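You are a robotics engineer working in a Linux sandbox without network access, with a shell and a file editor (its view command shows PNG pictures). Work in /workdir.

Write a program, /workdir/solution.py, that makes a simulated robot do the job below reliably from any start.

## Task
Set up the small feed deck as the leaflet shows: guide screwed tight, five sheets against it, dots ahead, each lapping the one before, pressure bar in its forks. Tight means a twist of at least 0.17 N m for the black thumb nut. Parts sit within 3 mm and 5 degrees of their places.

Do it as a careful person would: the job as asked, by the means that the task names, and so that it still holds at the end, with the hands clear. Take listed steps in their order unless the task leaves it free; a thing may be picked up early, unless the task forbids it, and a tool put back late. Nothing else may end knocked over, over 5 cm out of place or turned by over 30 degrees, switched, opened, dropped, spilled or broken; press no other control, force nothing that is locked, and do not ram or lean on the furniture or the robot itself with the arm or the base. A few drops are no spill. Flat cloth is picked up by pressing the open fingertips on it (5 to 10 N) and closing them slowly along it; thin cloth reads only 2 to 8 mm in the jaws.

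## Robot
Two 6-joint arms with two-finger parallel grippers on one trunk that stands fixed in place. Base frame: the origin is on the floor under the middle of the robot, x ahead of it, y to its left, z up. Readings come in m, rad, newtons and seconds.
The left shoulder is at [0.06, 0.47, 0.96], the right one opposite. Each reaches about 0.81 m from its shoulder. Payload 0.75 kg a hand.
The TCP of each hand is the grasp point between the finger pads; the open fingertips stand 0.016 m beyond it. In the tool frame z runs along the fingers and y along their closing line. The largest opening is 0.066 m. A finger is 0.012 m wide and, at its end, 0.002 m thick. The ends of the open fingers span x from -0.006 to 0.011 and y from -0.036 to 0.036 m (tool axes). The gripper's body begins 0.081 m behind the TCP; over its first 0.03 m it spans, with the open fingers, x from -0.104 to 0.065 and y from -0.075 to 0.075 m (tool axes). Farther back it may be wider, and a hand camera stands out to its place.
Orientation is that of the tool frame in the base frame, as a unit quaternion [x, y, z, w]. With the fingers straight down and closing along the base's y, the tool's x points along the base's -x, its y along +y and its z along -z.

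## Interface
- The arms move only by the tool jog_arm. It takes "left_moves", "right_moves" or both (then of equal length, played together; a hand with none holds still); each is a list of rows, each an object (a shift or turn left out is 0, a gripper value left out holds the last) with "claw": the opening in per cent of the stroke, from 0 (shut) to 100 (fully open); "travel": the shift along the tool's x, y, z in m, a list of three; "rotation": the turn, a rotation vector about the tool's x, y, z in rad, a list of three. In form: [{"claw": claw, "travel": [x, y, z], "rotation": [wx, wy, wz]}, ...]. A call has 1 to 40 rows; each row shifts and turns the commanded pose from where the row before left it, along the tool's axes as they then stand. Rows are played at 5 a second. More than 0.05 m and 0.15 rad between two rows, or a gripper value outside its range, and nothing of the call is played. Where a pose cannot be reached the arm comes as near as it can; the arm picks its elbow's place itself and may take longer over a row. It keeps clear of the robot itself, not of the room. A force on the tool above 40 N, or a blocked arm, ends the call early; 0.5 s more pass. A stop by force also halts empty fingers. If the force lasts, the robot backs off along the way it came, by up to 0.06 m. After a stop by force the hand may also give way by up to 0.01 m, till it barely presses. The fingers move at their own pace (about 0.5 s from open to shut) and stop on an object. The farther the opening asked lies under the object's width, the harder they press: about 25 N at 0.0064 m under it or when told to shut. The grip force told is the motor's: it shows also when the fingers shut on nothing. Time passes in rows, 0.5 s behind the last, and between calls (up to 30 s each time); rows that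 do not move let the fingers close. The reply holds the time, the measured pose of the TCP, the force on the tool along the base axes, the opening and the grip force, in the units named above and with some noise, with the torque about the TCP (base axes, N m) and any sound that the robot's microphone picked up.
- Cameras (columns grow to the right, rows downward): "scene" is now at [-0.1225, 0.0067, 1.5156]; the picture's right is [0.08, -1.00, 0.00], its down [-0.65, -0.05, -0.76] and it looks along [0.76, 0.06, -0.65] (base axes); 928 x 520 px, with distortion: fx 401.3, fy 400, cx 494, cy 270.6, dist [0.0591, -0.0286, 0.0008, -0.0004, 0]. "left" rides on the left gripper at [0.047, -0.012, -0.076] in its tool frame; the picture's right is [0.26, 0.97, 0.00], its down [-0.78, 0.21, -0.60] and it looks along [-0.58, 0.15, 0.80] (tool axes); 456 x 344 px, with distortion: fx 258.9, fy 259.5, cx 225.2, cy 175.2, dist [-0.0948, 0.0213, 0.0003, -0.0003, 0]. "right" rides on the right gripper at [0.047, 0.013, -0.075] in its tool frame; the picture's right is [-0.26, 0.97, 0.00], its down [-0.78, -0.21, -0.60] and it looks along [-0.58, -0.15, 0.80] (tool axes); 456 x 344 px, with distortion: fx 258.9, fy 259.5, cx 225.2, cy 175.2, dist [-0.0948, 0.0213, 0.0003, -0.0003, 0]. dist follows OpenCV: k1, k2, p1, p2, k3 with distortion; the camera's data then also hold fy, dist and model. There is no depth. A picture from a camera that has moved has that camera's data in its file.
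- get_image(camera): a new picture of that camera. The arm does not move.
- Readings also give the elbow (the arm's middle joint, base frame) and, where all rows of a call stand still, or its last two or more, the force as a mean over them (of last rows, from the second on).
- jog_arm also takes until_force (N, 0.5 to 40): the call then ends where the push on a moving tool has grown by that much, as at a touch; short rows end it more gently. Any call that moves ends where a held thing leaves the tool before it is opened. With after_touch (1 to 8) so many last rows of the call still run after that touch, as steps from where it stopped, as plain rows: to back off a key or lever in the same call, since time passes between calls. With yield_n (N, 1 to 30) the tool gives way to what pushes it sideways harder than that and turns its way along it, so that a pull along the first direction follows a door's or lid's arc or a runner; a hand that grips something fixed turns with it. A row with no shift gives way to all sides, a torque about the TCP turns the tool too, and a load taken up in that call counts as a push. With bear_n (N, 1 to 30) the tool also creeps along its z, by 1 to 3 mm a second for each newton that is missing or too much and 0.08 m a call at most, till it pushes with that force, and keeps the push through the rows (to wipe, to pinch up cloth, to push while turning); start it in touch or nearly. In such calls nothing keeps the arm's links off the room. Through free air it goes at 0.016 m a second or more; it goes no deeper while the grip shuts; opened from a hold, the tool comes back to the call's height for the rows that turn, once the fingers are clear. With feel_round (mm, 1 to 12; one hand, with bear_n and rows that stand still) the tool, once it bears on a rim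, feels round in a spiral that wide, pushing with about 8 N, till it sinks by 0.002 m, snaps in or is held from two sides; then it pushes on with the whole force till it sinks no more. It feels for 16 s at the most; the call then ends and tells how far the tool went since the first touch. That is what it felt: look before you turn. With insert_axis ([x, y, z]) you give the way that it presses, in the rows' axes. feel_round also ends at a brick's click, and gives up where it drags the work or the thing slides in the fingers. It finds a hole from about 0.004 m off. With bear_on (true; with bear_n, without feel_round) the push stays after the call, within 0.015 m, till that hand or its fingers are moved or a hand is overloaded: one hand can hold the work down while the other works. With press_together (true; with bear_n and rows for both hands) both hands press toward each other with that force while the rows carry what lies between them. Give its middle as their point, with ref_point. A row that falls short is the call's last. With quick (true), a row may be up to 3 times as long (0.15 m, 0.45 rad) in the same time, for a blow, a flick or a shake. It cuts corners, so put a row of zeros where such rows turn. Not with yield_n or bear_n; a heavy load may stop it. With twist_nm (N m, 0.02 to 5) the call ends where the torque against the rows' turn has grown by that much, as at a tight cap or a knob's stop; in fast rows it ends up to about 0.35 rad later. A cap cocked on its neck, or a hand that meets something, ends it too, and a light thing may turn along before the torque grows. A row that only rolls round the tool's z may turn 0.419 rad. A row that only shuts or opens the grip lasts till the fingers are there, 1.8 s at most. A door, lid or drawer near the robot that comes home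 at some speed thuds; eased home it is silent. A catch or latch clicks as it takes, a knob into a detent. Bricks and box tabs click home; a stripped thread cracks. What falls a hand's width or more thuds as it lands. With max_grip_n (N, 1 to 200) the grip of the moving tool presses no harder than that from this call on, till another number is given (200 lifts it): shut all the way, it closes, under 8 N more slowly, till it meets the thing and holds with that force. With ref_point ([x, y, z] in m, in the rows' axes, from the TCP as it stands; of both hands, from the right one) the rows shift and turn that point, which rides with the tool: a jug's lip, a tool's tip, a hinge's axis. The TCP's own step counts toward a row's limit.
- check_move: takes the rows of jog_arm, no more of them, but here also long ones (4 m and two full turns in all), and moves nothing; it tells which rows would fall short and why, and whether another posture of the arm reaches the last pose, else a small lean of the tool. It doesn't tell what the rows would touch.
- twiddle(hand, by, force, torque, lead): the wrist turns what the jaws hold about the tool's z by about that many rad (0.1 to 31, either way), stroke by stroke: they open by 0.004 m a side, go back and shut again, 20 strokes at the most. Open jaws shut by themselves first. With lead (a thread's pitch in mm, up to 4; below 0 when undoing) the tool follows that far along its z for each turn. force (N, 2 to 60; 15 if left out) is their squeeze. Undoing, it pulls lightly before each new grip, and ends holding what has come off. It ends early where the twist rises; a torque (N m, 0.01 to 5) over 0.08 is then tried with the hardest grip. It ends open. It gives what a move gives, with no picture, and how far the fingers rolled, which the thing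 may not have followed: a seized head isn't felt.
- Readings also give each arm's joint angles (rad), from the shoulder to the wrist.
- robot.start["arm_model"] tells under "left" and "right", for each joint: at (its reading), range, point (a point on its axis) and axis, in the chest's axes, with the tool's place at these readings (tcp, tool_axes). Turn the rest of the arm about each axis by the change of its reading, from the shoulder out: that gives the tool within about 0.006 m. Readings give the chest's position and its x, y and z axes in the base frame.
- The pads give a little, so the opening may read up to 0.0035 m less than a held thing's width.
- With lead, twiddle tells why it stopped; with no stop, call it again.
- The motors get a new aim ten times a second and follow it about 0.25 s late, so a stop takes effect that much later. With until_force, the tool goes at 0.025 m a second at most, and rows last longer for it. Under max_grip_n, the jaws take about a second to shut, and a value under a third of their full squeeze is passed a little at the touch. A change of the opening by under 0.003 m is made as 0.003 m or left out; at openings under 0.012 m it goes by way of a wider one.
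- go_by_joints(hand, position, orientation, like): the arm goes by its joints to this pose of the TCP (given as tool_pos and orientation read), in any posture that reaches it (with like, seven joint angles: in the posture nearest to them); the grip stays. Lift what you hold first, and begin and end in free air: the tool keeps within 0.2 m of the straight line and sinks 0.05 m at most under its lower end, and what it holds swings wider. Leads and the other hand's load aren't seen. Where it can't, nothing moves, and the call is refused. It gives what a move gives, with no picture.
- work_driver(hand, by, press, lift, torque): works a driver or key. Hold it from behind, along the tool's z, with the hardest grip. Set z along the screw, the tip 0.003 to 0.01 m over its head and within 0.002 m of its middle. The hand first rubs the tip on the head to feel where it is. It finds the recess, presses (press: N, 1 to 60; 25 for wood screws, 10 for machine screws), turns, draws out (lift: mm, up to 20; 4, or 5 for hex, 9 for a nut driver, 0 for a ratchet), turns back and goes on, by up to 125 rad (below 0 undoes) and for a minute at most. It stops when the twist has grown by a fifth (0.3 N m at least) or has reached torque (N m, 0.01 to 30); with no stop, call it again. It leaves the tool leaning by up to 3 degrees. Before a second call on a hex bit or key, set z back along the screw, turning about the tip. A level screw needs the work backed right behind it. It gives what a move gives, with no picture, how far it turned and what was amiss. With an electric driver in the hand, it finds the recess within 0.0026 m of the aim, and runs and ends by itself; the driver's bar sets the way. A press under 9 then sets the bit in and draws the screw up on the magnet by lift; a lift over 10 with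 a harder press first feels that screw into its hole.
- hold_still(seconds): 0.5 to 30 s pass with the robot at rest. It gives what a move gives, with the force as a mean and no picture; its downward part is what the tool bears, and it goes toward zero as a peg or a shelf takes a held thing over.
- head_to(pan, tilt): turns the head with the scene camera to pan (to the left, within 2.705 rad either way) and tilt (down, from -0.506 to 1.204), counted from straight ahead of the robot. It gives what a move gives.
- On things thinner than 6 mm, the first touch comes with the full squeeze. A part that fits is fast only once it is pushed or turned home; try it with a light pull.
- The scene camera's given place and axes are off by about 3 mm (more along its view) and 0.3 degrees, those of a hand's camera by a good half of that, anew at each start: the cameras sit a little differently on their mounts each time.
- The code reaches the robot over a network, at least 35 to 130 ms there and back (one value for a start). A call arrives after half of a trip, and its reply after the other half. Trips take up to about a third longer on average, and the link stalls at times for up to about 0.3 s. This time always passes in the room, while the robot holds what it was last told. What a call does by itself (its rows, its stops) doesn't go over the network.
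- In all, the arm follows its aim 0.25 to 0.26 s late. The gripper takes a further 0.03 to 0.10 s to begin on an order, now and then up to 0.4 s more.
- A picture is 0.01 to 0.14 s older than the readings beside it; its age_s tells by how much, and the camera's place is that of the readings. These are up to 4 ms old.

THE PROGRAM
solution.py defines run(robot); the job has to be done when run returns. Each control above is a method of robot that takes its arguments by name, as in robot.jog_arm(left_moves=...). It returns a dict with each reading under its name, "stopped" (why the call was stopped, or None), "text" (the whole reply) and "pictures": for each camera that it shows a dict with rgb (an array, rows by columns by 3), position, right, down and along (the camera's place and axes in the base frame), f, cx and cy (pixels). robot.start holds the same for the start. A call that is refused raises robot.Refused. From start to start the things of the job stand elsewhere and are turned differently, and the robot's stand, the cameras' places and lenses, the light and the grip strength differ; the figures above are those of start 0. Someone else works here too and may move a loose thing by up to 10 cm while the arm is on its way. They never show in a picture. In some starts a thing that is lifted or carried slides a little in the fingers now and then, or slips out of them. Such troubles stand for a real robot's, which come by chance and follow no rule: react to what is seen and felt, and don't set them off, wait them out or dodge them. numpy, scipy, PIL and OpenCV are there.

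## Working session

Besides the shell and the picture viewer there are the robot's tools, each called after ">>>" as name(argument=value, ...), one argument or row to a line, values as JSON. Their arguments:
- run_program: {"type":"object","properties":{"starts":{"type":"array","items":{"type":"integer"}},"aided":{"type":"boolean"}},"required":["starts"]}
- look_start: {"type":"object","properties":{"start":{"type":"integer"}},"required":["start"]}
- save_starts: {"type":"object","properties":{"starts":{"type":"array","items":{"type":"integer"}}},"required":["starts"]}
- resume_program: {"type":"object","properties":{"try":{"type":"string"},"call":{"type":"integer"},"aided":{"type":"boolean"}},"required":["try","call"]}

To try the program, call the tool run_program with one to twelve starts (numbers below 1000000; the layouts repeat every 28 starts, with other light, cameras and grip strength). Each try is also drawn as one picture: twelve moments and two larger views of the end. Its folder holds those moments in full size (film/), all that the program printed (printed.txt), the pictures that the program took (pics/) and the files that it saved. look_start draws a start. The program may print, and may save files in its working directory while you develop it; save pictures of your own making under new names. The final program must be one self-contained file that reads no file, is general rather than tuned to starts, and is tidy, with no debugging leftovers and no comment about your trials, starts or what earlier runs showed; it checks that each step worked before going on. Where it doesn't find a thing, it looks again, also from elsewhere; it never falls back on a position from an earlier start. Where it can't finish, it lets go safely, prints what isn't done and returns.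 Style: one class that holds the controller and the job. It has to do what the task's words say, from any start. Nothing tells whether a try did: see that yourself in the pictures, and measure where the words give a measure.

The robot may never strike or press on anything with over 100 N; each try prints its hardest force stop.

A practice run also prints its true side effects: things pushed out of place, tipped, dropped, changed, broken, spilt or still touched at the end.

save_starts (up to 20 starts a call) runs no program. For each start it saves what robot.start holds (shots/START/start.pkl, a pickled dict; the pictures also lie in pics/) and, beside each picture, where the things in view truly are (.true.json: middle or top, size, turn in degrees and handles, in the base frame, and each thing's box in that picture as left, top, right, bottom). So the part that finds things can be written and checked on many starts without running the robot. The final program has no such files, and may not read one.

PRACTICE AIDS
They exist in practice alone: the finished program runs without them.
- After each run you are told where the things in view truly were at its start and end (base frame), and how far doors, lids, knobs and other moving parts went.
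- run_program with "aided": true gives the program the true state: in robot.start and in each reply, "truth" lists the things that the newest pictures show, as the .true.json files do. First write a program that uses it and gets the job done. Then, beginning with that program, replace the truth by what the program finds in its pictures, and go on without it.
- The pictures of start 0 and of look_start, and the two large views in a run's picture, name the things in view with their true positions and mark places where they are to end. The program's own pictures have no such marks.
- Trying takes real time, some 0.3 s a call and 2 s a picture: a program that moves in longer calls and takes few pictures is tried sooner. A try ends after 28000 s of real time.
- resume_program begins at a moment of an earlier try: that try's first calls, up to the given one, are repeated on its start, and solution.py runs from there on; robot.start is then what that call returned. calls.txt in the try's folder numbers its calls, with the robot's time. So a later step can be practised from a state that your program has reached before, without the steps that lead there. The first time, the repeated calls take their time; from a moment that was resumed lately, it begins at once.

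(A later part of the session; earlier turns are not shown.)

```bash
cd /workdir && cat job2.py
```

```text
    # ------------------------------------------------------------ finding the parts

    def shown_edges(self, part, view):
        """Points on those edges of the deck and the other parts that a picture truly shows."""
        edges = expected_edges(view, [(DECK, self.deck)] + self.bodies(part)[1:], [(BOARD, self.deck)], 2 * MM)
        if len(edges.points) == 0:
            return edges.points
        offsets, sureness = find_edges(view, edges, 2)
        return edges.points[(sureness > 0.5) & (np.abs(offsets) < 1.2)]

    def fit_part(self, part, view, pose, spread, reaches, shown=np.zeros((0, 3))):
        """The pose near a given one at which a part fits a picture best, and how well.

        It must not stand steeply, its ends must show too, and the shown edges of other things must not lie behind it.
        """
        fit = fit_edges(view, [(part.solids, pose)], self.obstacles(part), pose[:3, 3], spread, reaches, 2 * MM)
        pose = nudged(pose, fit.step, pose[:3, 3])
        found = SimpleNamespace(pose=without_roll(pose) if part.kind is KINDS.bar else pose, share=0.0, score=0.0)
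        if fit.count >= 20 and found.pose[2, 2] > 0.9:
            crosswise = fit.good[np.abs(fit.edges.tangents @ pose[:3, 0]) < 0.7]
            behind = max(screened([(part.solids, found.pose)], view.pose[:3, 3], shown).sum() - 0.15 * len(fit.good), 0)
            found.share = min(fit.count / (len(fit.good) + behind), (crosswise.sum() + 6) / (len(crosswise) + 6) + 0.2)
            found.score = fit.count - 0.3 * (len(fit.good) - fit.count) - behind
        return found

    def let_down(self, part, pose):
        """How a part would lie on the things under it at the place and heading of a pose."""
        axes, below = about('z', yaw_of(pose)), [(DECK, self.deck)] + self.bodies(part)
        underside, weight = underside_of(part.solids), outline_of(part.solids, 5 * MM).mean(0)
        for _ in range(2):
            offsets = underside @ axes.T
            tops = tops_under(below, np.r_[pose[:2, 3], self.ground()] + offsets)
            height, *slopes = linprog([1, *(axes @ weight)[:2]], -np.c_[np.ones(len(offsets)), offsets[:, :2]],
                                      offsets[:, 2] - tops, bounds=[(None, None), (-0.6, 0.6), (-0.6, 0.6)]).x
            axes = turn(np.arctan([slopes[1], -slopes[0], 0])) @ axes
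            if np.hypot(*slopes) < 0.15:
                break
        return frame([*pose[:2, 3], height], axes)

    def resting(self, part, pose, view):
        """How a part that a picture shows at this pose would lie on the things under it."""
        sight = pose[:3, 3] - view.pose[:3, 3]
        for _ in range(2):
            rest = self.let_down(part, pose)
            pose = frame(pose[:3, 3] + sight * (rest[2, 3] - pose[2, 3]) / sight[2], rest[:3, :3])
        return pose

    def spot(self, part, view, guesses, least):
        """Takes the pose of a part from the best of some guesses, the first by preference, if a picture bears it out.

        Poses that look much the same are tried too; of these, one that is like the last known pose counts for more.
        """
        mates = [other.pose[:3, 3] for other in self.parts
                 if other is not part and other.kind is part.kind and not other.lost]
        guesses = [guess for guess in guesses if all(np.linalg.norm(guess[:3, 3] - mate) > 8 * MM for mate in mates)]
        if not guesses:
            return False
        near, shown = is_near(view, guesses[0]), self.shown_edges(part, view)
        usual = spread_of(4, 0.5, 0.3, 1) if part.kind.round else spread_of(4, 2, 2 if near else 0.7, 3)

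        def fit_from(pose):
            spread = usual if is_level(pose) else spread_of(4, 2, 5, 3)
            return self.fit_part(part, view, pose, spread, (7, 5, 3, 2, 2) if near else (3, 2.5, 2, 2), shown)

        def worth(fit):
            step = np.ones(6) if part.pose is None else gap(part.pose, fit.pose)
            like = 1 + 0.08 * (abs(step[5]) < 1) + 0.08 * (np.linalg.norm(step[:2]) < 0.025)
            return fit.score * fit.share ** 2 * like

        fits = [fit_from(guess) for guess in guesses]
        best = max(fits, key=lambda fit: (fit.share >= least, fit.score * (1.05 if fit is fits[0] else 1)))
        for _ in range(3 if part.kind.twins and part.solids is part.kind.solids else 0):
            twin = max((fit_from(best.pose @ twin) for twin in part.kind.twins), key=worth)
            if worth(twin) <= worth(best) or twin.share < part.kind.shows + CLEARLY:
                break
            best = twin
        rest = self.resting(part, best.pose, view)
        if abs(rest[2, 3] - best.pose[2, 3]) < 4 * MM:
            rested = self.fit_part(part, view, rest, spread_of(3, 0.3, 0.3, 2), (4, 3, 2, 2), shown)
            best = rested if rested.share > best.share - 0.05 else best
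        if best.share >= least:
            part.pose, part.lost = best.pose, False
        return best.share >= least

    def recognise(self, part, view):
        """Whether a picture from a hand shows a part about where it is thought to lie; notes where exactly."""
        found = search_level(view, part.solids, part.pose, self.obstacles(part), (0.015, 0.015),
                             np.radians([0] if part.kind.round else (0, -3, 3)))
        part.lost = not self.spot(part, view, [part.pose] + likeliest(found, 1), part.kind.shows)
        return not part.lost

    def scan(self, part, view, middle, span, yaws):
        """Guesses for a part that lies on the bare board within a span of a point, turned by one of these degrees."""
        pose = self.deck @ part.kind.lying
        pose[:2, 3] = middle[:2]
        taken = [(DECK_BLOCK, self.deck)] + self.scenery() + self.bodies(part)[1:] + part.decoys
        yaws = np.radians([0] if part.kind.round else yaws)
        return likeliest(search_level(view, part.solids, pose, [(BOARD, self.deck)], span, yaws, taken), 4)

    def toss(self, part, view, last, level, yaw):
        """Guesses for a part that fell about this far (m and rad) from a pose or from the trail that led there."""
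        found = []
        for x, y, angle in self.chance.normal(size=(300 if part.kind.round else 1000, 3)) * (level, level, yaw):
            step = np.r_[(x, y) + self.chance.random() * part.trail, 0, 0, 0, angle]
            pose = self.let_down(part, nudged(last, step, last[:3, 3]))
            found += search_level(view, part.solids, pose, self.obstacles(part), (0.01, 0.01), [0],
                                  self.scenery() + part.decoys, 4.5 if is_near(view, last) else 1.5)
        return likeliest(found, 8)

    def outlooks(self, part):
        """Pictures that may show a lost part, with guesses for it: first round where it last was, then all over."""
        head, last, turns = self.overview(), part.pose, np.arange(-44, 45, 4)
        if last is not None:
            point, known = np.r_[last[:2, 3] + part.trail / 2, self.ground() + 0.02], [last, part.goal]
            turns = turns + np.degrees(yaw_of(inverse(self.deck) @ last))
            yield head, known + self.scan(part, head, point, (0.12, 0.12), turns)
            yield head, self.toss(part, head, last, 0.03, 0.2)
            view = self.observe(point, 0.16)
            yield view, (known + self.scan(part, view, point, (0.12, 0.12), turns)
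                         + self.toss(part, view, last, 0.03, 0.2))
            yield head, self.toss(part, head, last, 0.07, 0.6)
        yield head, self.scan(part, head, self.deck[:3, 3], WHOLE_BOARD, (0, -4, 4))
        for point in [carry(self.deck, [x, y, 0]) for y in (-0.24, 0.24, -0.36) for x in (-0.09, 0.1)]:
            view = self.observe(point, 0.16)
            yield view, self.scan(part, view, point, (0.12, 0.12), turns)
        yield head, self.scan(part, head, self.deck[:3, 3], WHOLE_BOARD, np.arange(-88, 89, 5))

    def search(self, part):
        """Looks for a lost part from the head and from the hands, and makes sure of it from near.

        One that turns out not to have moved is elusive: the hand over it cannot be relied on to see it.
        """
        part.solids, part.decoys, last = part.kind.solids, [], part.pose
        for view, guesses in self.outlooks(part):
            rested = [self.resting(part, guess, view) for guess in guesses]
            if self.spot(part, view, guesses + rested, part.kind.shows + 0.08):
                seen, part.lost = part.pose, True
                for swing in (0, 0.5):
                    part.pose = last
                    view = self.observe(seen[:3, 3], swing=swing)
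                    part.pose = seen
                    if self.recognise(part, view):
                        part.elusive = last is not None and np.linalg.norm(gap(last, part.pose)[:3]) < 5 * MM
                        part.trail = np.zeros(2)
                        return
                part.pose = last
                part.decoys.append((NUT, shifted(seen, -7 * MM * UP)))
        raise RuntimeError('the %s was not found' % part.kind.name)

    def survey(self):
        """Finds the deck and what parts the head can see, and calibrates both hands."""
        self.deck, self.parts, self.stands = None, [], []
        view = self.find_deck()
        for kind, count in ((KINDS.sheet, 5), (KINDS.bar, 1), (KINDS.guide, 1), (KINDS.nut, 2)):
            for _ in range(count):
                part = SimpleNamespace(kind=kind, solids=kind.solids, pose=None, home=None, goal=None, task=None,
                                       lost=True, elusive=False, placed=False, landmark=False, turns=0.0,
                                       trail=np.zeros(2), decoys=[], bad_grips=[], drags=[])
                self.parts.append(part)
                guesses = self.scan(part, view, self.deck[:3, 3], WHOLE_BOARD, (0, -4, 4))
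                self.spot(part, view, guesses, kind.shows + CLEARLY)
        self.stands = [(STAND, frame([*part.pose[:2, 3], self.ground()], self.deck[:3, :3]))
                       for part in self.parts if part.kind is KINDS.sheet and not part.lost]
        for arm in self.arms:
            self.calibrate(arm)

    def lies_at(self, part, place):
        """Looks, from up to three sides, whether a part that is thought to be near a place lies within its limits.

        One that was seen there before, or has been tried often, is given a little more room; and one picture alone
        is not believed when it shows the former far off.
        """
        miss = gap(place, part.pose)
        if np.linalg.norm(miss[:3]) > 0.013 or np.linalg.norm(miss[3:5 if part.kind.round else 6]) > 0.2:
            return False
        misses, excess, room = [], np.inf, min(1 + 0.2 * part.placed + 0.06 * self.setbacks, 1.35)
        part.solids, part.pose = part.kind.fitted, place
        for swing in (0, 0.5, -0.5):
            part.lost = False
            if not self.recognise(part, self.observe(part.pose[:3, 3], swing=swing)):
                continue
            if part.placed and swing == 0 and misfit(part.kind, part.pose, place) > 2:
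                part.pose = place
                continue
            misses.append(gap(place, part.pose))
            part.pose = nudged(place, np.mean(misses, 0), place[:3, 3])
            excess = misfit(part.kind, part.pose, place) / room
            if excess < 1 or excess > 2.5 or len(misses) > 1:
                break
        part.lost, part.placed = not misses, excess < 1
        part.solids = part.kind.fitted if part.placed else part.kind.solids
        if part.lost:
            raise RuntimeError('the %s is not to be seen at its place' % part.kind.name)
        return part.placed

    def confirm(self, part, place):
        part.pose = place
        if not self.lies_at(part, place):
            raise RuntimeError('the %s does not lie at its place' % part.kind.name)

    # ------------------------------------------------------------ planning

    def clear(self, tool, opening, part, pose):
        """Whether the hand keeps off all things, with the part at this pose."""
        points, margins = hand_points(opening)
        itself = [] if any(arm.held is part for arm in self.arms) else [(part.solids, pose)]
        return bool(np.all(distances(self.obstacles(part) + itself, carry(tool, points)) > margins))

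    def cheapest(self, arm, part, grip, poses, opening):
        """Of some poses of a part, each with its cost, the best at which an arm can hold it by a grip."""
        priced = [(cost + strain(arm, pose @ grip), pose) for cost, pose in poses]
        for cost, pose in sorted(priced, key=lambda pair: pair[0]):
            if cost < np.inf and self.clear(pose @ grip, opening, part, pose):
                return cost, pose
        return np.inf, None

    def plan_move(self, part, pose, place):
        """The best arm and grip that take a part from a pose to a place."""
        kind, best = part.kind, SimpleNamespace(cost=np.inf)
        starts = [(cost, pose @ way) for cost, way in kind.ways]
        ends = [(cost, place @ way) for cost, way in kind.releases]
        for cost, grip in sorted(kind.grips, key=lambda pair: pair[0]):
            cost += sum(2.0 for bad in part.bad_grips if np.linalg.norm(gap(bad, grip)[:3]) < 5 * MM)
            for arm in self.arms:
                if cost >= best.cost:
                    break
                first, start = self.cheapest(arm, part, grip, starts, kind.opening)
                if cost + first < best.cost:
                    second, end = self.cheapest(arm, part, grip, ends, kind.release)
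                    if cost + first + second < best.cost:
                        best = SimpleNamespace(cost=cost + first + second, arm=arm, grip=grip, start=start, end=end,
                                               place=place, staged=False)
        return best

    def plan(self, part, place):
        """The first move on a part's way to its place: straight there, or to a stage where it is gripped anew."""
        best = self.plan_move(part, part.pose, place)
        if part.kind is KINDS.guide and not is_level(part.pose):
            best.cost += 3 * STAGING_COST
        for stage in [self.deck @ stage for stage in part.kind.stages]:
            outline = carry(stage, outline_of(part.solids, 10 * MM))
            if best.cost > STAGING_COST and distances(self.bodies(part)[1:], outline).min() > 4 * MM:
                first = self.plan_move(part, part.pose, stage)
                first.cost += STAGING_COST
                first.cost += self.plan_move(part, stage, place).cost if first.cost < best.cost else 0
                if first.cost < best.cost:
                    best, first.staged = first, True
        return best

    def part_of(self, task):
        return next((part for part in self.parts if part.task == task), None)

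    def part_for(self, task, kind, place):
        """The part for a task, found if lost. Till one is on the deck, it is the spare one easiest to bring there."""
        part = self.part_of(task)
        if part and part.lost:
            self.search(part)
        if not (part and self.on_deck(part)):
            spare = [part for part in self.parts if part.kind is kind and part.task in (None, task)]
            chosen = spare[0]
            if len(spare) > 1:
                chosen = min(spare, key=lambda part: 1e6 if part.lost else self.plan(part, place).cost)
            for part in spare:
                part.task = task if part is chosen else None
        part = self.part_of(task)
        part.goal = place
        if part.lost:
            self.search(part)
        return part

    # ------------------------------------------------------------ picking up and putting down

    def set_opening(self, arm, opening, **options):
        return self.play(arm, [opening], **options)

    def grasp(self, arm, kind, press=0.0):
        """Shuts the fingers on a part, pressed down by so much; else the command is eased, so that the hand stays."""
        if press > 0:
            self.steer(arm, [joints_to(arm, shifted(arm.tool, -press * UP))])
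            self.set_opening(arm, kind.shut, max_grip_n=kind.force)
        else:
            self.steer(arm, [joints_for(arm.side, arm.read), kind.shut], max_grip_n=kind.force)
        return self.holds(arm, kind)

    def vantage(self, tool, part):
        """A pose above a grip from which the hand's camera sees what it grips."""
        pose = shifted(tool, 0.05 * (UP - 0.8 * tool[:3, 2] * [1, 1, 0]))
        free = self.clear(shifted(pose, -0.01 * UP), FULL_OPENING, part, part.pose)
        return pose if free else shifted(tool, 0.05 * UP)

    def let_go(self, arm, opening):
        """Opens the fingers, draws them up and opens them all the way."""
        arm.held = None
        self.set_opening(arm, opening)
        free = shifted(arm.tool, 0.02 * way_out(arm.tool))
        above = shifted(free, 0.03 * UP)
        self.follow(arm, between(arm.tool, free, 0.007) + between(free, above, 0.012) + [FULL_OPENING])

    def come_down(self, arm, part, grip, opening, watch=True):
        """Takes the empty hand, with this opening, down to its pose at a part; it watches that the part stays there."""
        for height, pace in ((18, 0.02), (3, 0.007)):
            above = shifted(part.pose @ grip, height * MM * way_out(part.pose @ grip))
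            self.follow(arm, [opening] + between(arm.tool, above, pace))
            if height > 10:
                self.settle(arm, above, 1.5, 3, 1.5, tries=4)
            if watch:
                spread = spread_of(1.5, 0.3 if part.kind.round else 1.5, 0.3, 0.7)
                found = self.fit_part(part, self.look(arm), part.pose, spread, (5, 3, 2, 2))
                if found.share > part.kind.shows - 0.1:
                    part.pose = found.pose
                elif not part.elusive:
                    part.lost = True
                    raise RuntimeError('the %s is no longer under the hand' % part.kind.name)
        self.reach(arm, part.pose @ grip, 1.0, 0.8, 1.0)

    def pick(self, part, plan):
        """Looks at a part from just above, grips and lifts it; gives False where it lies too far off for the plan."""
        arm, kind, way = plan.arm, part.kind, inverse(part.pose) @ plan.start
        grip = way @ plan.grip
        self.travel(arm, self.vantage(part.pose @ grip, part))
        view = self.look(arm)
        self.locate_hand(arm, view)
        part.lost = not (self.recognise(part, view) or part.elusive)
        if part.lost:
            raise RuntimeError('the %s is not where it should be' % kind.name)
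        if misfit(kind, part.pose @ way, plan.start) > 2.5:
            return False
        part.bad_grips.append(plan.grip)
        self.come_down(arm, part, grip, kind.opening)
        spare = carry(inverse(part.pose) @ arm.tool, hand_points(kind.opening)[0])[:, 2].min()
        part.elusive = False
        if not self.grasp(arm, kind, spare + 1.2 * MM if kind is KINDS.sheet and spare > 0 else 0.0):
            part.lost = True
            raise RuntimeError('the %s was not between the fingers' % kind.name)
        part.bad_grips.pop()
        part.home = part.pose if part.home is None else part.home
        part.pose, part.placed = part.pose @ way, False
        arm.held, arm.grip, arm.origin = part, inverse(part.pose) @ arm.tool, (part.pose, arm.tool)
        self.go(arm, shifted(arm.tool, 0.025 * UP), 0.008)
        arm.grip_width = arm.width
        return True

    def check_hold(self, arm):
        """Finds where the held part now sits in the fingers, and where the hand truly is."""
        part, view = arm.held, self.look(arm)
        self.locate_hand(arm, view)
        axes, pivot = np.kron(np.eye(2), part.pose[:3, :3]), carry(arm.tool, PAD)
        play, slide = (axes @ np.diag((np.array(sizes) * np.repeat([MM, np.pi / 180], 3)) ** 2) @ axes.T
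                       for sizes in (part.kind.play, np.maximum(part.kind.play, (5, 0, 5, 0, 8, 0))))
        usual, slid = (fit_edges(view, [(part.solids, part.pose)], self.obstacles(part), pivot, spread, reaches, 2 * MM)
                       for spread, reaches in ((play, (6, 4, 3, 2, 2)), (slide, (22, 16, 12, 8, 5, 3, 2, 2))))
        fit = slid if slid.share > usual.share + 0.15 and slid.count > max(usual.count, 60) else usual
        if fit.count >= 15:
            part.pose = nudged(part.pose, fit.step, pivot)
            arm.grip = inverse(part.pose) @ arm.tool

    def allow_for_slide(self, plan):
        """Chooses anew how to put the held part down, if it no longer sits in the fingers as planned."""
        arm, part, slide = plan.arm, plan.arm.held, gap(plan.grip, plan.arm.grip)
        size = max(np.linalg.norm(slide[:3]) / MM, np.degrees(np.linalg.norm(slide[3:])))
        if size > 2:
            ends = [(cost, plan.place @ way) for cost, way in part.kind.releases]
            cost, end = self.cheapest(arm, part, arm.grip, ends, part.kind.release)
            if cost < np.inf:
                plan.end, plan.grip = end, arm.grip
                self.travel(arm, shifted(end @ arm.grip, 0.032 * UP))
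            elif size > 5:
                raise RuntimeError('the %s sits askew in the fingers' % part.kind.name)

    @staticmethod
    def pried(arm, limit):
        """Whether the fingers stand farther apart than after the grip, by over this limit (mm)."""
        return arm.width > arm.grip_width + limit * MM

    def lower(self, arm, place, heights, level=0.8, yaw=0.5, prying=0.7):
        """Takes the held part down through these heights (mm) over a place; tells whether nothing held it up.

        A part that is held up stops the hand, or pries the fingers apart by more than prying (mm).
        """
        lead = arm.lead
        for height in heights:
            target = shifted(place @ arm.grip, height * MM * UP)
            for limits in ((level, 1.0, yaw), (3, 3, 2)):
                self.settle(arm, target, *limits, tries=2)
                short = np.linalg.norm(np.minimum(gap(arm.tool, target)[:3], (1, 1, 0))) > 4.5 * MM
                if not short:
                    break
            if short or self.pried(arm, prying):
                arm.lead = lead
                self.steer(arm, [joints_for(arm.side, arm.read)])
                return False
        return True

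    def insert(self, arm, place, heights, *limits):
        if not self.lower(arm, place, heights, *limits):
            raise RuntimeError('the %s is held up on its way down' % arm.held.kind.name)

    def put_down(self, arm, pose):
        """Lowers the held part to a pose, or till it meets what is under it, and lets go."""
        part = arm.held
        self.lower(arm, pose, (18, 12, 7, 3, 0.5), 1.2, 1.0)
        self.let_go(arm, part.kind.release)

    def set_tips(self, part, poses):
        """Takes the shut fingertips to the best of some poses at a part, each with its cost; gives the arm, or None."""
        options = [(cost + strain(arm, pose), arm, pose) for cost, pose in poses for arm in self.arms
                   if self.clear(pose, 0.0, part, part.pose)]
        cost, arm, pose = min(options, key=lambda option: option[0], default=(np.inf, None, None))
        if cost == np.inf:
            return None, None
        self.travel(arm, self.vantage(pose, part))
        self.locate_hand(arm, self.look(arm))
        self.come_down(arm, part, inverse(part.pose) @ pose, 0.0, watch=False)
        return arm, pose

    def slides(self, part, start):
        """Poses to which a part can be slid without climbing or meeting another part, the nearer ones first."""
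        outline, others = outline_of(part.solids, 5 * MM), self.bodies(part)[1 + len(self.stands):]

        def room(pose):
            return min(distances(others, carry(pose, outline)).min(), 6 * MM)

        ways = [(start, about('z', heading) @ [5 * MM, 0, 0]) for heading in np.radians(range(0, 360, 45))]
        for count in range(1, 17):
            moves = [(pose, self.let_down(part, shifted(pose, step)), step) for pose, step in ways]
            ways = [(new, step) for old, new, step in moves
                    if new[2, 3] < old[2, 3] + 2.5 * MM and room(new) > room(old) - MM]
            if count % 4 == 0:
                yield from (pose for pose, _ in ways)

    def drag_clear(self, part, place):
        """Drags a part that no hand can grip, under the shut fingertips, to where one can; never twice the same way."""
        start, end = self.let_down(part, part.pose), None
        for part.pose in self.slides(part, start):
            untried = all(np.linalg.norm(gap(part.pose, old)[:2]) > 0.012 for old in part.drags)
            if untried and self.plan(part, place).cost < np.inf:
                end = part.pose
                break
        part.pose = start
        top = frame([*start[:2, 3], tops_under([(part.solids, start)], start[None, :3, 3])[0]])
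        arm = end is not None and self.set_tips(part, [(cost, top @ tip) for cost, tip in DRAG_TIPS])[0]
        if arm:
            way = gap(start, end)[:3] * [1, 1, 0]
            part.drags.append(end)
            self.play(arm, [arm.aim] * 8 + between(arm.aim, shifted(arm.aim, way + 0.014 * unit(way)), 0.003), bear_n=4)
            self.forget_aim(arm)
            self.let_go(arm, 0.0)
            part.pose = end

    def fetch(self, part, place):
        """Gets a part into the hand that can fit it, and holds it over its place."""
        for _ in range(5):
            plan = self.plan(part, place)
            if plan.cost == np.inf:
                self.drag_clear(part, place)
                part.lost = True
                raise RuntimeError('no hand can take the %s to its place' % part.kind.name)
            if not self.pick(part, plan):
                continue
            self.travel(plan.arm, shifted(plan.end @ plan.arm.grip, 0.032 * UP))
            self.check_hold(plan.arm)
            self.allow_for_slide(plan)
            if not plan.staged:
                return plan
            self.put_down(plan.arm, plan.end)
            part.pose = plan.place
        raise RuntimeError('the %s could not be passed on' % part.kind.name)
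```

```bash
cd /workdir && cat job1.py kinds.py
```

```text
# ---------------------------------------------------------------- what the readings miss

# The error of an arm: its joints' offsets, a shift and turn of its base, a shift of the tool,
# and a shift and turn that hold only near the present posture.
ERROR_SIZES = np.array([0.012, 0.015, 0.015, 0.05, 0.05, 0.05] + [0.007] * 3 + [0.005] * 3 + [0.001] * 3
                       + [0.0007] * 3 + [0.003] * 3)

# The doubt in a camera's aim (rad) up to which the deck is matched without a search.
SURE_AIM = 0.015

# Views from which an arm learns its errors: the tool's height (m), and its swing, pitch and roll (rad).
CALIBRATION_VIEWS = ((0.2, 0, 0, 0), (0.14, 0.5, 0.3, 0), (0.16, -0.5, -0.1, 0.15), (0.14, 0, 0.2, -0.25))


def error_slopes(pose):
    """How the errors other than the joints' shift and turn the tool."""
    eye, zero = np.eye(3), np.zeros((3, 3))
    lever = np.cross(eye, pose[:3, 3] - [0.45, 0, 0.78]).T
    return np.block([[eye, lever, pose[:3, :3], eye, zero], [zero, eye, zero, zero, eye]])


def true_of(arm, read):
    pose, _ = forward(arm.side, joints_for(arm.side, read) + arm.error[:6])
    return nudged(pose, error_slopes(pose) @ arm.error[6:], pose[:3, 3])


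def as_mounted(arm, pose):
    return nudged(pose, -error_slopes(pose) @ arm.error[6:], pose[:3, 3])


def joints_to(arm, target):
    """The joint readings at which the tool truly stands at the target, or as near as it reaches."""
    return joints_for(arm.side, drawn_in(arm.side, as_mounted(arm, target), WRIST_REACH + 0.005)) - arm.error[:6]


def strain(arm, tool):
    """The cost of a pose for an arm, which grows toward the end of its reach and near the robot's own plate."""
    if np.linalg.norm(wrist_of(arm.side, tool)) > WRIST_REACH + 0.04:
        return np.inf
    pose = as_mounted(arm, tool)
    reach, joints = np.linalg.norm(wrist_of(arm.side, pose)), joints_for(arm.side, pose) - arm.error[:6]
    if reach > WRIST_REACH or np.any(joints < JOINT_LOW) or np.any(joints > JOINT_HIGH):
        return np.inf
    room = distances([ARM_PLATE], carry(forward(arm.side, joints)[0], OPEN_HAND)).min() if tool[0, 3] < 0.33 else 1
    return (max(reach - 0.565, 0) / 0.025) ** 2 + max(abs(joints[5]) - 2, 0) + (max(0.022 - room, 0) / 0.005) ** 2


class FeedDeckJob:
    """Controls both arms and sets up the feed deck."""

    def __init__(self, robot):
        self.robot = robot
        self.arms = [self.new_arm('left', -1), self.new_arm('right', 1)]
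        self.deck = None
        self.parts, self.stands = [], []
        self.setbacks = 0
        self.chance = np.random.default_rng(0)

    def new_arm(self, name, side):
        start = self.robot.start
        read = self.reading(start, name)
        mount = inverse(read) @ make_view(start['pictures'][name]).pose
        return SimpleNamespace(name=name, side=side, read=read, aim=read, tool=read, given_mount=mount, mount=mount,
                               width=start[name + '_gripper_width'], angles=start[name + '_joint angles'],
                               parked=False, aim_known=False, held=None, grip=None, grip_width=None, origin=None,
                               lead=np.zeros(6), error=np.zeros(len(ERROR_SIZES)), doubt=np.diag(ERROR_SIZES ** 2))

    # ------------------------------------------------------------ readings

    @staticmethod
    def reading(reply, name):
        return frame(reply[name + '_tool_pos'], Rotation.from_quat(reply[name + '_orientation']).as_matrix())

    def note(self, arm, read):
        """Takes in a new reading of the tool's pose; what was known only of the old posture fades."""
        step = gap(arm.read, read)
        fade = np.ones(len(ERROR_SIZES))
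        fade[-6:] = np.exp(-(np.linalg.norm(step[:3]) + 0.2 * np.linalg.norm(step[3:])) / 0.2)
        arm.error = arm.error * fade
        arm.doubt = arm.doubt * np.outer(fade, fade) + np.diag((1 - fade ** 2) * ERROR_SIZES ** 2)
        arm.read, arm.tool = read, true_of(arm, read)
        if arm.held:
            arm.held.pose = arm.tool @ inverse(arm.grip)

    def take_in(self, arm, reply):
        self.note(arm, self.reading(reply, arm.name))
        arm.width, arm.angles = reply[arm.name + '_gripper_width'], reply[arm.name + '_joint angles']
        return reply

    @staticmethod
    def holds(arm, kind):
        return max(kind.width - 0.0045, 0.0008) < arm.width < kind.width + 0.004

    # ------------------------------------------------------------ moving

    def play(self, arm, aims, **options):
        """Takes the commanded pose through these poses; a number among them is an opening."""
        rows, start = [], arm.tool
        for aim in aims:
            if np.isscalar(aim):
                rows.append({'claw': float(np.clip(100 * aim / FULL_OPENING, 0, 100))})
                continue
            for pose in between(arm.aim, aim, 0.049, 0.148):
                step = inverse(arm.aim) @ pose
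                rows.append({'travel': step[:3, 3].tolist(), 'rotation': turn_of(step).tolist()})
                arm.aim = pose
        for first in range(0, len(rows), 40):
            reply = self.take_in(arm, self.robot.jog_arm(**{arm.name + '_moves': rows[first:first + 40]}, **options))
            if reply['stopped']:
                self.forget_aim(arm)
                break
            if 'out of reach' in reply['text']:
                arm.aim, arm.aim_known = forward(arm.side, joints_for(arm.side, arm.read) + arm.lead)[0], False
        if arm.held and not self.holds(arm, arm.held.kind):
            part, arm.held, back = arm.held, None, gap(arm.tool, start)[:2]
            part.lost, part.trail = True, unit(back) * min(np.linalg.norm(back), 0.08)
            raise RuntimeError('the %s slipped out of the fingers' % part.kind.name)
        return reply

    @staticmethod
    def forget_aim(arm):
        """After a stop the commanded pose is about where the tool is, and known only roughly."""
        arm.aim, arm.lead, arm.aim_known = arm.read, np.zeros(6), False

    def renew_aim(self, arm):
        """Sets the commanded pose anew. Needs free air."""
        aim = forward(arm.side, joints_for(arm.side, arm.read) + SAG)[0]
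        try:
            self.take_in(arm, self.robot.go_by_joints(
                hand=arm.name, position=aim[:3, 3].tolist(), like=list(arm.angles),
                orientation=Rotation.from_matrix(aim[:3, :3]).as_quat().tolist()))
        except self.robot.Refused:
            return
        arm.aim, arm.lead, arm.aim_known = aim, SAG, True

    def steer(self, arm, path, **options):
        """Goes through joint readings, leading each joint by the play that its friction gives it."""
        arm.parked = False
        start = joints = joints_for(arm.side, arm.read)
        way, aims = np.zeros(6), []
        for wanted in path:
            if not np.isscalar(wanted):
                moving = np.abs(wanted - joints) * JOINT_LEVER > 0.3 * MM
                way, joints = np.where(moving, np.sign(wanted - joints), way), np.where(moving, wanted, joints)
                wanted = forward(arm.side, wanted + arm.lead + way * JOINT_PLAY)[0]
            aims.append(wanted)
        return self.play(arm, aims, **options), start, way

    def glide(self, arm, path, **options):
        """Steers through free air, and learns where the middle of each joint's play now lies."""
        reply, start, way = self.steer(arm, path, **options)
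        if reply['stopped']:
            raise RuntimeError('the %s arm was stopped: %s' % (arm.name, reply['stopped']))
        miss = gap(arm.read, arm.aim)
        if np.linalg.norm(miss[:3]) > 0.06 or np.linalg.norm(miss[3:]) > 0.25:
            self.forget_aim(arm)
            raise RuntimeError('the %s arm did not follow' % arm.name)
        joints = joints_for(arm.side, arm.read)
        off = joints_for(arm.side, arm.aim) - joints - arm.lead
        slid = np.clip(way * (joints - start) / JOINT_PLAY - 0.2, 0, 0.8)
        arm.lead = arm.lead + np.where(np.abs(off) > JOINT_PLAY, 0.8 * (off - np.sign(off) * JOINT_PLAY),
                                       slid * (off - way * JOINT_PLAY))
        return reply

    def follow(self, arm, poses, **options):
        return self.glide(arm, [pose if np.isscalar(pose) else joints_to(arm, pose) for pose in poses], **options)

    def go(self, arm, target, pace=0.035, **options):
        return self.follow(arm, between(arm.tool, target, pace), **options)

    def correction(self, arm, target, weights):
        """Joint readings that mend the tool's error with little movement of the stiffest joints."""
        joints = joints_for(arm.side, arm.read)
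        slopes = forward(arm.side, joints)[1] * weights[:, None]
        miss, cost = gap(arm.tool, target) * weights, (8 * JOINT_PLAY * JOINT_LEVER) ** 2
        step = np.linalg.solve(slopes.T @ slopes + np.diag(cost), slopes.T @ miss)
        cost = np.where(np.abs(step) * JOINT_LEVER > 0.4 * MM, cost, 1e3)
        return joints + np.linalg.solve(slopes.T @ slopes + np.diag(cost), slopes.T @ miss)

    def settle(self, arm, target, level=0.7, height=1.0, yaw=1.0, tries=8):
        """Corrects the tool's pose till it is within these limits (mm and degrees); level may be a pair for x and y."""
        weights = 0.7 * MM / np.r_[np.r_[level * np.ones(2), height] * MM, np.radians([1.2, 1.2, yaw])]
        for attempt in range(tries + 1):
            miss = gap(arm.tool, target) * weights / (0.7 * MM)
            if max(np.hypot(*miss[:2]), abs(miss[2]), np.hypot(*miss[3:5]), abs(miss[5])) < 1 + 0.06 * attempt:
                return True
            if attempt < tries:
                self.glide(arm, [self.correction(arm, target, weights)])
        return False

    def reach(self, arm, target, *limits):
        """Settles the tool at a target that it has to get to."""
        lead = arm.lead
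        if not self.settle(arm, target, *limits, tries=10) and np.linalg.norm(gap(arm.tool, target)[:3]) > 3 * MM:
            arm.lead = lead
            self.steer(arm, [joints_for(arm.side, arm.read)])
            raise RuntimeError('the %s hand does not get where it should' % arm.name)

    def stir(self, arm, radius, twist, turns=3):
        """Circles the tool level from the wrist, out to a radius and back, while it twists to and fro."""
        joints = joints_for(arm.side, arm.read)
        slopes = forward(arm.side, joints)[1][[0, 1, 5], 3:]
        shares = np.linspace(0, 1, 9 * turns + 1)[1:]
        reach, angles = radius * np.abs(np.sin(np.pi * shares)) ** 0.7, 2 * np.pi * turns * shares
        steps = np.c_[reach * np.cos(angles), reach * np.sin(angles), twist * np.sin(1.67 * angles)]
        steps[-1] = 0
        self.steer(arm, [joints + np.r_[0, 0, 0, np.linalg.solve(slopes, step)] for step in steps])

    def travel(self, arm, target):
        """Goes up, across and down to a pose, with the other arm out of the way."""
        for other in self.arms:
            if other is not arm and not other.parked:
                self.park(other)
        self.cross(arm, target)

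    def route(self, arm, target, height):
        """The poses of a way up, across at this height or above, and down."""
        stops = [shifted(pose, UP * max(self.ground() + height - pose[2, 3], 0)) for pose in (arm.tool, target)]
        first, last = (np.r_[pose[:3, 3], joints_to(arm, pose)] for pose in stops)
        stops[1:1] = [frame(stop[:3], forward(arm.side, stop[3:])[0][:3, :3])
                      for stop in np.linspace(first, last, int(np.abs(last - first)[[3, 8]].sum() / 1.7) + 2)[1:-1]]
        across = [pose for start, end in zip(stops, stops[1:]) for pose in between(start, end, 0.03)]
        return between(arm.tool, stops[0], 0.025), [stops[0]] + across, between(stops[-1], target, 0.025)

    def cross(self, arm, target):
        """Goes up, across and down to a pose; what the hand holds is carried no higher than it must be."""
        step, heights, points = gap(arm.tool, target), [0.125], hand_points(arm.width)[0]
        if np.linalg.norm(step[:2]) < 0.015 and np.linalg.norm(step[3:]) < 0.15:
            heights = [0.0]
        elif arm.held:
            heights = np.arange(0.06, 0.17, 0.012)
            points = np.vstack([points, carry(inverse(arm.grip), outline_of(arm.held.solids, 15 * MM))])
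        for height in heights:
            up, across, down = self.route(arm, target, height)
            if all(distances(self.obstacles(arm.held), carry(pose, points)).min() > 0.032 for pose in across):
                break
        if not arm.aim_known:
            self.follow(arm, up)
            self.renew_aim(arm)
            up = []
        self.follow(arm, up + across + down)

    def park(self, arm):
        self.cross(arm, frame([0.3, -0.52 * arm.side, 1.08], DOWN))
        arm.parked = True

    def ground(self):
        return TABLE_HEIGHT if self.deck is None else self.deck[2, 3]

    # ------------------------------------------------------------ looking

    def look(self, arm):
        """A picture from the hand's camera, with the pose that this camera truly has."""
        view = make_view(self.robot.get_image(camera=arm.name)['pictures'][arm.name])
        self.note(arm, view.pose @ inverse(arm.given_mount))
        view.pose = arm.tool @ arm.mount
        hide_fingers(view, arm.mount, arm.width)
        return view

    def bodies(self, but=None):
        """The board, the stands of the sheets, and the parts whose places are known."""
        parts = [(part.solids, part.pose) for part in self.parts if part is not but and not part.lost]
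        return [(BOARD, self.deck)] + self.stands + parts

    def scenery(self):
        return [(LEAFLET[0], self.deck @ LEAFLET[1]), ARM_PLATE]

    def obstacles(self, but=None):
        if self.deck is None:
            return []
        return [(DECK, self.deck)] + self.scenery() + self.bodies(but)

    def match_deck(self, view, pivot, spread, angle):
        """Lays the deck onto a picture from a camera whose aim is in doubt by this angle.

        Most of its edges run along the feed and also fit when shifted that way, so in much doubt shifts are tried.
        """
        deck = [(DECK, self.deck)] + [(part.solids, part.pose) for part in self.parts if part.landmark]
        others = self.scenery() + self.bodies()
        if angle <= SURE_AIM:
            return fit_edges(view, deck, others, pivot, spread, (7, 4, 2.5, 2), along=True)
        fits = []
        for shift in np.outer([0, -0.015, 0.015, -0.03, 0.03], self.deck[:3, 0]):
            moved, rest = ([(solids, shifted(pose, shift)) for solids, pose in group] for group in (deck, others))
            aim = search_aim(view, moved, rest, min(3 * angle, 0.15))
            step = np.r_[shift + np.cross(aim, pivot + shift - view.pose[:3, 3]), aim]
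            fits.append(fit_edges(view, deck, others, pivot, spread, (12, 10, 8, 6, 4, 2.5, 2), step=step, along=True))
            if fits[-1].share > 0.85:
                break
        return max(fits, key=lambda fit: fit.share - 0.002 * fit.step @ np.linalg.solve(spread, fit.step))

    def locate_hand(self, arm, view):
        """Corrects the arm's errors by how the deck lies in a picture of its camera; gives the share of it that fits.

        Where the deck does not show, it has been moved or is covered; every other attempt assumes the second.
        """
        pivot = arm.tool[:3, 3]
        slopes = np.c_[forward(arm.side, joints_for(arm.side, arm.tool))[1], error_slopes(arm.tool)]
        spread = slopes @ arm.doubt @ slopes.T
        angle = max(np.sqrt(np.trace(spread[3:, 3:])), np.sqrt(np.trace(spread[:3, :3])) / 0.3)
        fit = self.match_deck(view, pivot, spread, angle)
        if fit.share < 0.33 and len(fit.good) > 150 and angle <= SURE_AIM and self.setbacks % 2 == 0:
            raise RuntimeError('the deck is not where it should be')
        if fit.share < 0.58 or fit.count < 30:
            return 0.0
        gain = arm.doubt @ slopes.T @ np.linalg.inv(spread)
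        wanted, before = inverse(nudged(np.eye(4), fit.step, pivot)) @ arm.tool, arm.error
        for _ in range(3):
            arm.error = before + gain @ (gap(true_of(arm, arm.read), wanted) + slopes @ (arm.error - before))
        arm.doubt = arm.doubt - gain @ (spread - fit.spread) @ gain.T
        self.note(arm, arm.read)
        view.pose = arm.tool @ arm.mount
        return fit.share

    def viewpoint(self, arm, point, height, swing=0.0, pitch=0.0, roll=0.0):
        """A pose with the tool this high over the board from which the hand's camera sees a point."""
        way = point - shoulder_of(arm.side)
        axes = tool_axes(np.arctan2(way[1], way[0]) + swing, pitch, roll)
        along, offset = axes @ arm.mount[:3, 2], axes @ arm.mount[:3, 3]
        eye = point + along * (self.ground() + height + offset[2] - point[2]) / along[2]
        pose = drawn_in(arm.side, frame(eye - offset, axes), WRIST_REACH - 0.01)
        return shifted(pose, UP * max(PLATE_TOP + 0.05 - pose[2, 3], 0) * (pose[0, 3] < PLATE_FRONT + 0.13))

    def observe(self, point, height=0.125, swing=0.0):
        """A picture of a point from the nearer hand; the one that is out already counts as a little nearer."""
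        arm = min(self.arms, key=lambda arm: np.linalg.norm(point - shoulder_of(arm.side)) + 0.1 * arm.parked)
        poses = [self.viewpoint(arm, point, height, swing + more) for more in (0, 0.5, -0.5, 1.0, -1.0)]
        beside = point[None] - [0.035, 0, 0.01]
        self.travel(arm, min(poses, key=lambda pose: screened([ARM_PLATE], (pose @ arm.mount)[:3, 3], beside)[0]))
        view = self.look(arm)
        self.locate_hand(arm, view)
        return view

    def calibrate(self, arm):
        """Learns where the camera sits on the hand, and how the arm's readings err, from views of the deck."""
        arm.error, arm.doubt = np.zeros(len(ERROR_SIZES)), np.diag(ERROR_SIZES ** 2)
        shots, mounts, shares = [], [arm.given_mount], []
        middle = carry(self.deck, [0.01, 0, BED * MM])
        for height, swing, pitch, roll in np.roll(CALIBRATION_VIEWS, self.setbacks, 0):
            self.travel(arm, self.viewpoint(arm, middle, height, swing * arm.side, pitch, roll * arm.side))
            self.take_in(arm, self.robot.hold_still(seconds=0.5))
            shots.append(make_view(self.robot.get_image(camera=arm.name)['pictures'][arm.name]))
            mounts.append(inverse(arm.read) @ shots[-1].pose)
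        arm.given_mount = nudged(mounts[0], np.mean([gap(mounts[0], mount) for mount in mounts], 0), mounts[0][:3, 3])
        arm.mount = mount_from_fingers(shots, arm.given_mount)
        for view in shots:
            self.note(arm, view.pose @ inverse(arm.given_mount))
            view.pose = arm.tool @ arm.mount
            hide_fingers(view, arm.mount, arm.width)
            shares.append(self.locate_hand(arm, view))
        if np.median(shares) < 0.74 - 0.03 * self.setbacks:
            raise RuntimeError('the %s hand could not make out the deck' % arm.name)

    def overview(self, pan=0.0, tilt=0.95):
        """A picture from the head with both arms out of the way."""
        for arm in self.arms:
            if not arm.parked:
                self.park(arm)
        self.robot.head_to(pan=pan, tilt=tilt)
        return make_view(self.robot.get_image(camera='scene')['pictures']['scene'])

    def deck_in(self, view):
        """The pose of the deck in a picture from the head, or None. Once it is known, its height stays."""
        known, best = [] if self.deck is None else [self.deck], (0, None)
        found = search_level(view, DECK, frame([0.48, 0, self.ground()]), [], (0.2, 0.3),
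                             np.radians([0, -5, 5, -10, 10]), width=2.0)
        for pose in known + likeliest(found, 3):
            fit = fit_edges(view, [(DECK, pose)], [(BOARD, pose)] + self.parts_on_deck(pose), pose[:3, 3],
                            spread_of(20, 0.1 if known else 15, 0.2, 4), (5, 4, 3, 2, 2), 6 * MM, along=True)
            if fit.share > 0.45 and fit.count > 1.05 * best[0]:
                pose = nudged(pose, fit.step, pose[:3, 3])
                best = fit.count, frame(pose[:3, 3], about('z', yaw_of(pose)))
        return best[1]

    def on_deck(self, part):
        """Whether a part lies on the deck, or was last seen there."""
        return (part.pose is not None and part.pose[2, 3] > self.ground() + 0.03
                and distances([(DECK_BLOCK, self.deck)], part.pose[None, :3, 3])[0] < 0.05)

    def parts_on_deck(self, deck):
        return [(part.solids, deck @ inverse(self.deck) @ part.pose)
                for part in filter(self.on_deck, self.parts) if not part.lost]

    def find_deck(self):
        """Finds the deck from the head, if need be with the head turned; what lies on a shifted deck goes along."""
        for pan, tilt in ((0.0, 0.95), (0.2, 0.85), (-0.2, 1.05)):
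            view = self.overview(pan, tilt)
            deck = self.deck_in(view)
            if deck is None:
                continue
            if self.deck is None:
                self.deck = deck
            elif np.linalg.norm(gap(self.deck, deck)[:2]) > 5 * MM or abs(gap(self.deck, deck)[5]) > 0.02:
                deck[2, 3] = self.ground()
                for part in list(filter(self.on_deck, self.parts)):
                    part.pose = deck @ inverse(self.deck) @ part.pose
                self.deck = deck
                for arm in self.arms:
                    arm.doubt = arm.doubt + np.diag(ERROR_SIZES ** 2 * (np.arange(len(ERROR_SIZES)) >= 6))
            return view
        raise RuntimeError('the deck was not found')


# ---------------------------------------------------------------- how each kind of part is held and put down

def spread_of(level, height, tilt, yaw):
    """Covariance of a pose from its likely errors in mm and degrees."""
    return np.diag(np.r_[np.array([level, level, height]) * MM, np.radians([tilt, tilt, yaw])] ** 2)


def pose_at(x, y, z, yaw=0.0):
    """A level pose from mm and degrees."""
    return frame(np.array([x, y, z]) * MM, about('z', np.radians(yaw)))


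def turned_ways(axis, degrees, price):
    """Turns of a part about one of its own axes, each with its cost."""
    return [(price * (angle / 45) ** 2, frame(axes=about(axis, np.radians(angle)))) for angle in degrees]


def raised_ways(lifts, rolls):
    """Poses from which a sheet may be let go: lifted a little, and with its front edge tipped up."""
    rear = np.array([0, -SHEET_HALF_WIDTH * MM, 0])
    return [(lift / 8 + (roll / 13) ** 2, nudged(np.eye(4), np.r_[0, 0, lift * MM, np.radians(roll), 0, 0], rear))
            for lift in lifts for roll in rolls]


# grips: where the tool may hold the part; ways and releases: how else the part may be posed at its pick and its
# place; stages: where on the deck it may be put down between two grips; play: how it may sit in the fingers;
# limits: how far it may be seen off its place (along its x, y and z in mm, turned in degrees); twins: other poses
# in which it looks much the same; shows: the least share of its edges that a hand's camera finds.
AS_IT_IS = turned_ways('z', [0], 0)
ANY_HEADING = turned_ways('z', range(-135, 136, 15), 0.02)
BAR_LYING = frame([0, 0, 22 * MM], about('y', -0.044))
KINDS = SimpleNamespace(
    guide=SimpleNamespace(
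        name='guide', solids=GUIDE, fitted=FITTED_GUIDE, lying=pose_at(0, 0, 0.5), round=False, limits=(4, 4, 3, 2.5),
        twins=[pose_at(0, 0, 0, 180)], shows=0.55,
        width=3 * MM, opening=26 * MM, shut=0.0, release=20 * MM, force=200, play=(1, 0.5, 0.6, 3, 1, 0.7),
        grips=[((pitch / 35) ** 2 + (x / 25) ** 2, grip_at(x, WALL_Y, PLATE + 3, 0, pitch))
               for x in (0, -15, -30) for pitch in (0, 10, 20, 30, 38, 45, -12, -25)],
        ways=AS_IT_IS, releases=AS_IT_IS, stages=[pose_at(-5, y, BELT) for y in (-30, 16, -76)]),
    nut=SimpleNamespace(
        name='nut', solids=NUT, fitted=NUT, lying=pose_at(0, 0, 0.5), round=True, limits=(4, 4, 3, 180),
        twins=[], shows=0.5,
        width=24.2 * MM, opening=40 * MM, shut=0.0, release=34 * MM, force=200, play=(1.5, 0.5, 0.4, 0.3, 0.5, 0.3),
        grips=[((pitch / 22) ** 2, grip_at(1, 0, 3.5, 0, pitch)) for pitch in (0, 10, 20, 28, 35, 42, 48, -15, -30)],
        ways=ANY_HEADING, releases=ANY_HEADING, stages=[pose_at(-90, y, BELT) for y in (32, 0, -60, -92)]),
    sheet=SimpleNamespace(
        name='sheet', solids=SHEET, fitted=SHEET, lying=pose_at(0, 0, 8.8), round=False, limits=(2.2, 2.2, 2.5, 3.5),
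        twins=[pose_at(0, 0, 0, 180), pose_at(38, 0, 0), pose_at(-38, 0, 0)], shows=0.55,
        width=54.4 * MM, opening=FULL_OPENING, shut=47 * MM, release=FULL_OPENING, force=8, play=(2, 1, 1.5, 1, 2, 1),
        grips=[((pitch / 40) ** 2 + (x / 35) ** 2, grip_at(x * way, 0, -2.5, 90 - 90 * way, pitch))
               for way in (1, -1) for x in (0, -10, -28, -45, -66, 10, 28) for pitch in (0, 12, 22, 32, 40, -15)]
        + [(8 + (pitch / 25) ** 2 + (x / 25) ** 2, grip_at(x * way, 0, 1.5, 90 - 90 * way, pitch))
           for way in (1, -1) for x in (0, -20) for pitch in (0, 12, 22, 32, 40)],
        ways=AS_IT_IS, releases=raised_ways((2, 4.5, 7, 10), (0, 5, 10, 15, 20)),
        stages=[pose_at(x, y, BELT, -90) for x in (-100, -55) for y in (-36, -45)]),
    bar=SimpleNamespace(
        name='bar', solids=BAR, fitted=BAR, lying=BAR_LYING, round=False, limits=(2.2, 4.5, 3, 1.5),
        twins=[pose_at(60, 0, 0, 180), pose_at(60, 0, 0), pose_at(-60, 0, 0)], shows=0.42,
        width=8 * MM, opening=24 * MM, shut=0.0, release=20 * MM, force=200, play=(2, 0.5, 1.5, 0.3, 3, 0.7),
        grips=[((pitch / 30) ** 2 + abs(x - 30) / 100, grip_at(x + 0.25 * pitch * way, 0, -9, 90 - 90 * way, pitch))
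               for way in (1, -1) for x in (30, -28) for pitch in (0, 10, 20, -10, -20, -28)],
        ways=turned_ways('x', (0, 15, -15, 30, -30), 2), releases=turned_ways('x', range(-48, 49, 8), 1.5),
        stages=[pose_at(-40, y, 0) @ BAR_LYING for y in (-230, -290)]))
GUIDE_PLACE, BAR_PLACE = pose_at(2.4, 78.5, BED), pose_at(FORK_X, 0, 66, -90)

# Grips for turning a nut: the tool's pitch (degrees), and how high its tips stay over the nut's underside (mm).
STROKE_GRIPS = ([(pitch, 3.5) for pitch in (0, 10, 18, 25, 31, 37, 43, 48, 52, 56)]
                + [(pitch, 6) for pitch in (39, 42, 45, 48)])

# Where the shut fingertips stand behind the tail of a sheet before they push it, and the gap to it (mm).
PUSH_GAP = 4.0
PUSH_TIPS = [((pitch / 30) ** 2, grip_at(0, -SHEET_HALF_WIDTH - PUSH_GAP - 3, -2, heading, pitch))
             for heading in (0, 180) for pitch in (0, 12, 22, 32, 40)]

# Where they stand over the top of a part before they drag it.
DRAG_TIPS = [((pitch / 30) ** 2, grip_at(0, 0, 5, heading, pitch))
             for heading in (0, 45, -45, 90, -90) for pitch in (0, 15, 30, 42, -15)]


def misfit(kind, pose, place):
    """How far a part lies from its place, as a share of its limits."""
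    axes = 1 if kind is KINDS.bar else 3
    turned = np.arccos(np.clip((pose[:3, :axes] * place[:3, :axes]).sum(0).min(), -1, 1))
    shares = np.r_[carry(inverse(place), pose[:3, 3]) / MM, np.degrees(turned)] / kind.limits
    return max(np.hypot(*shares[:2]), *np.abs(shares[2:]))
```

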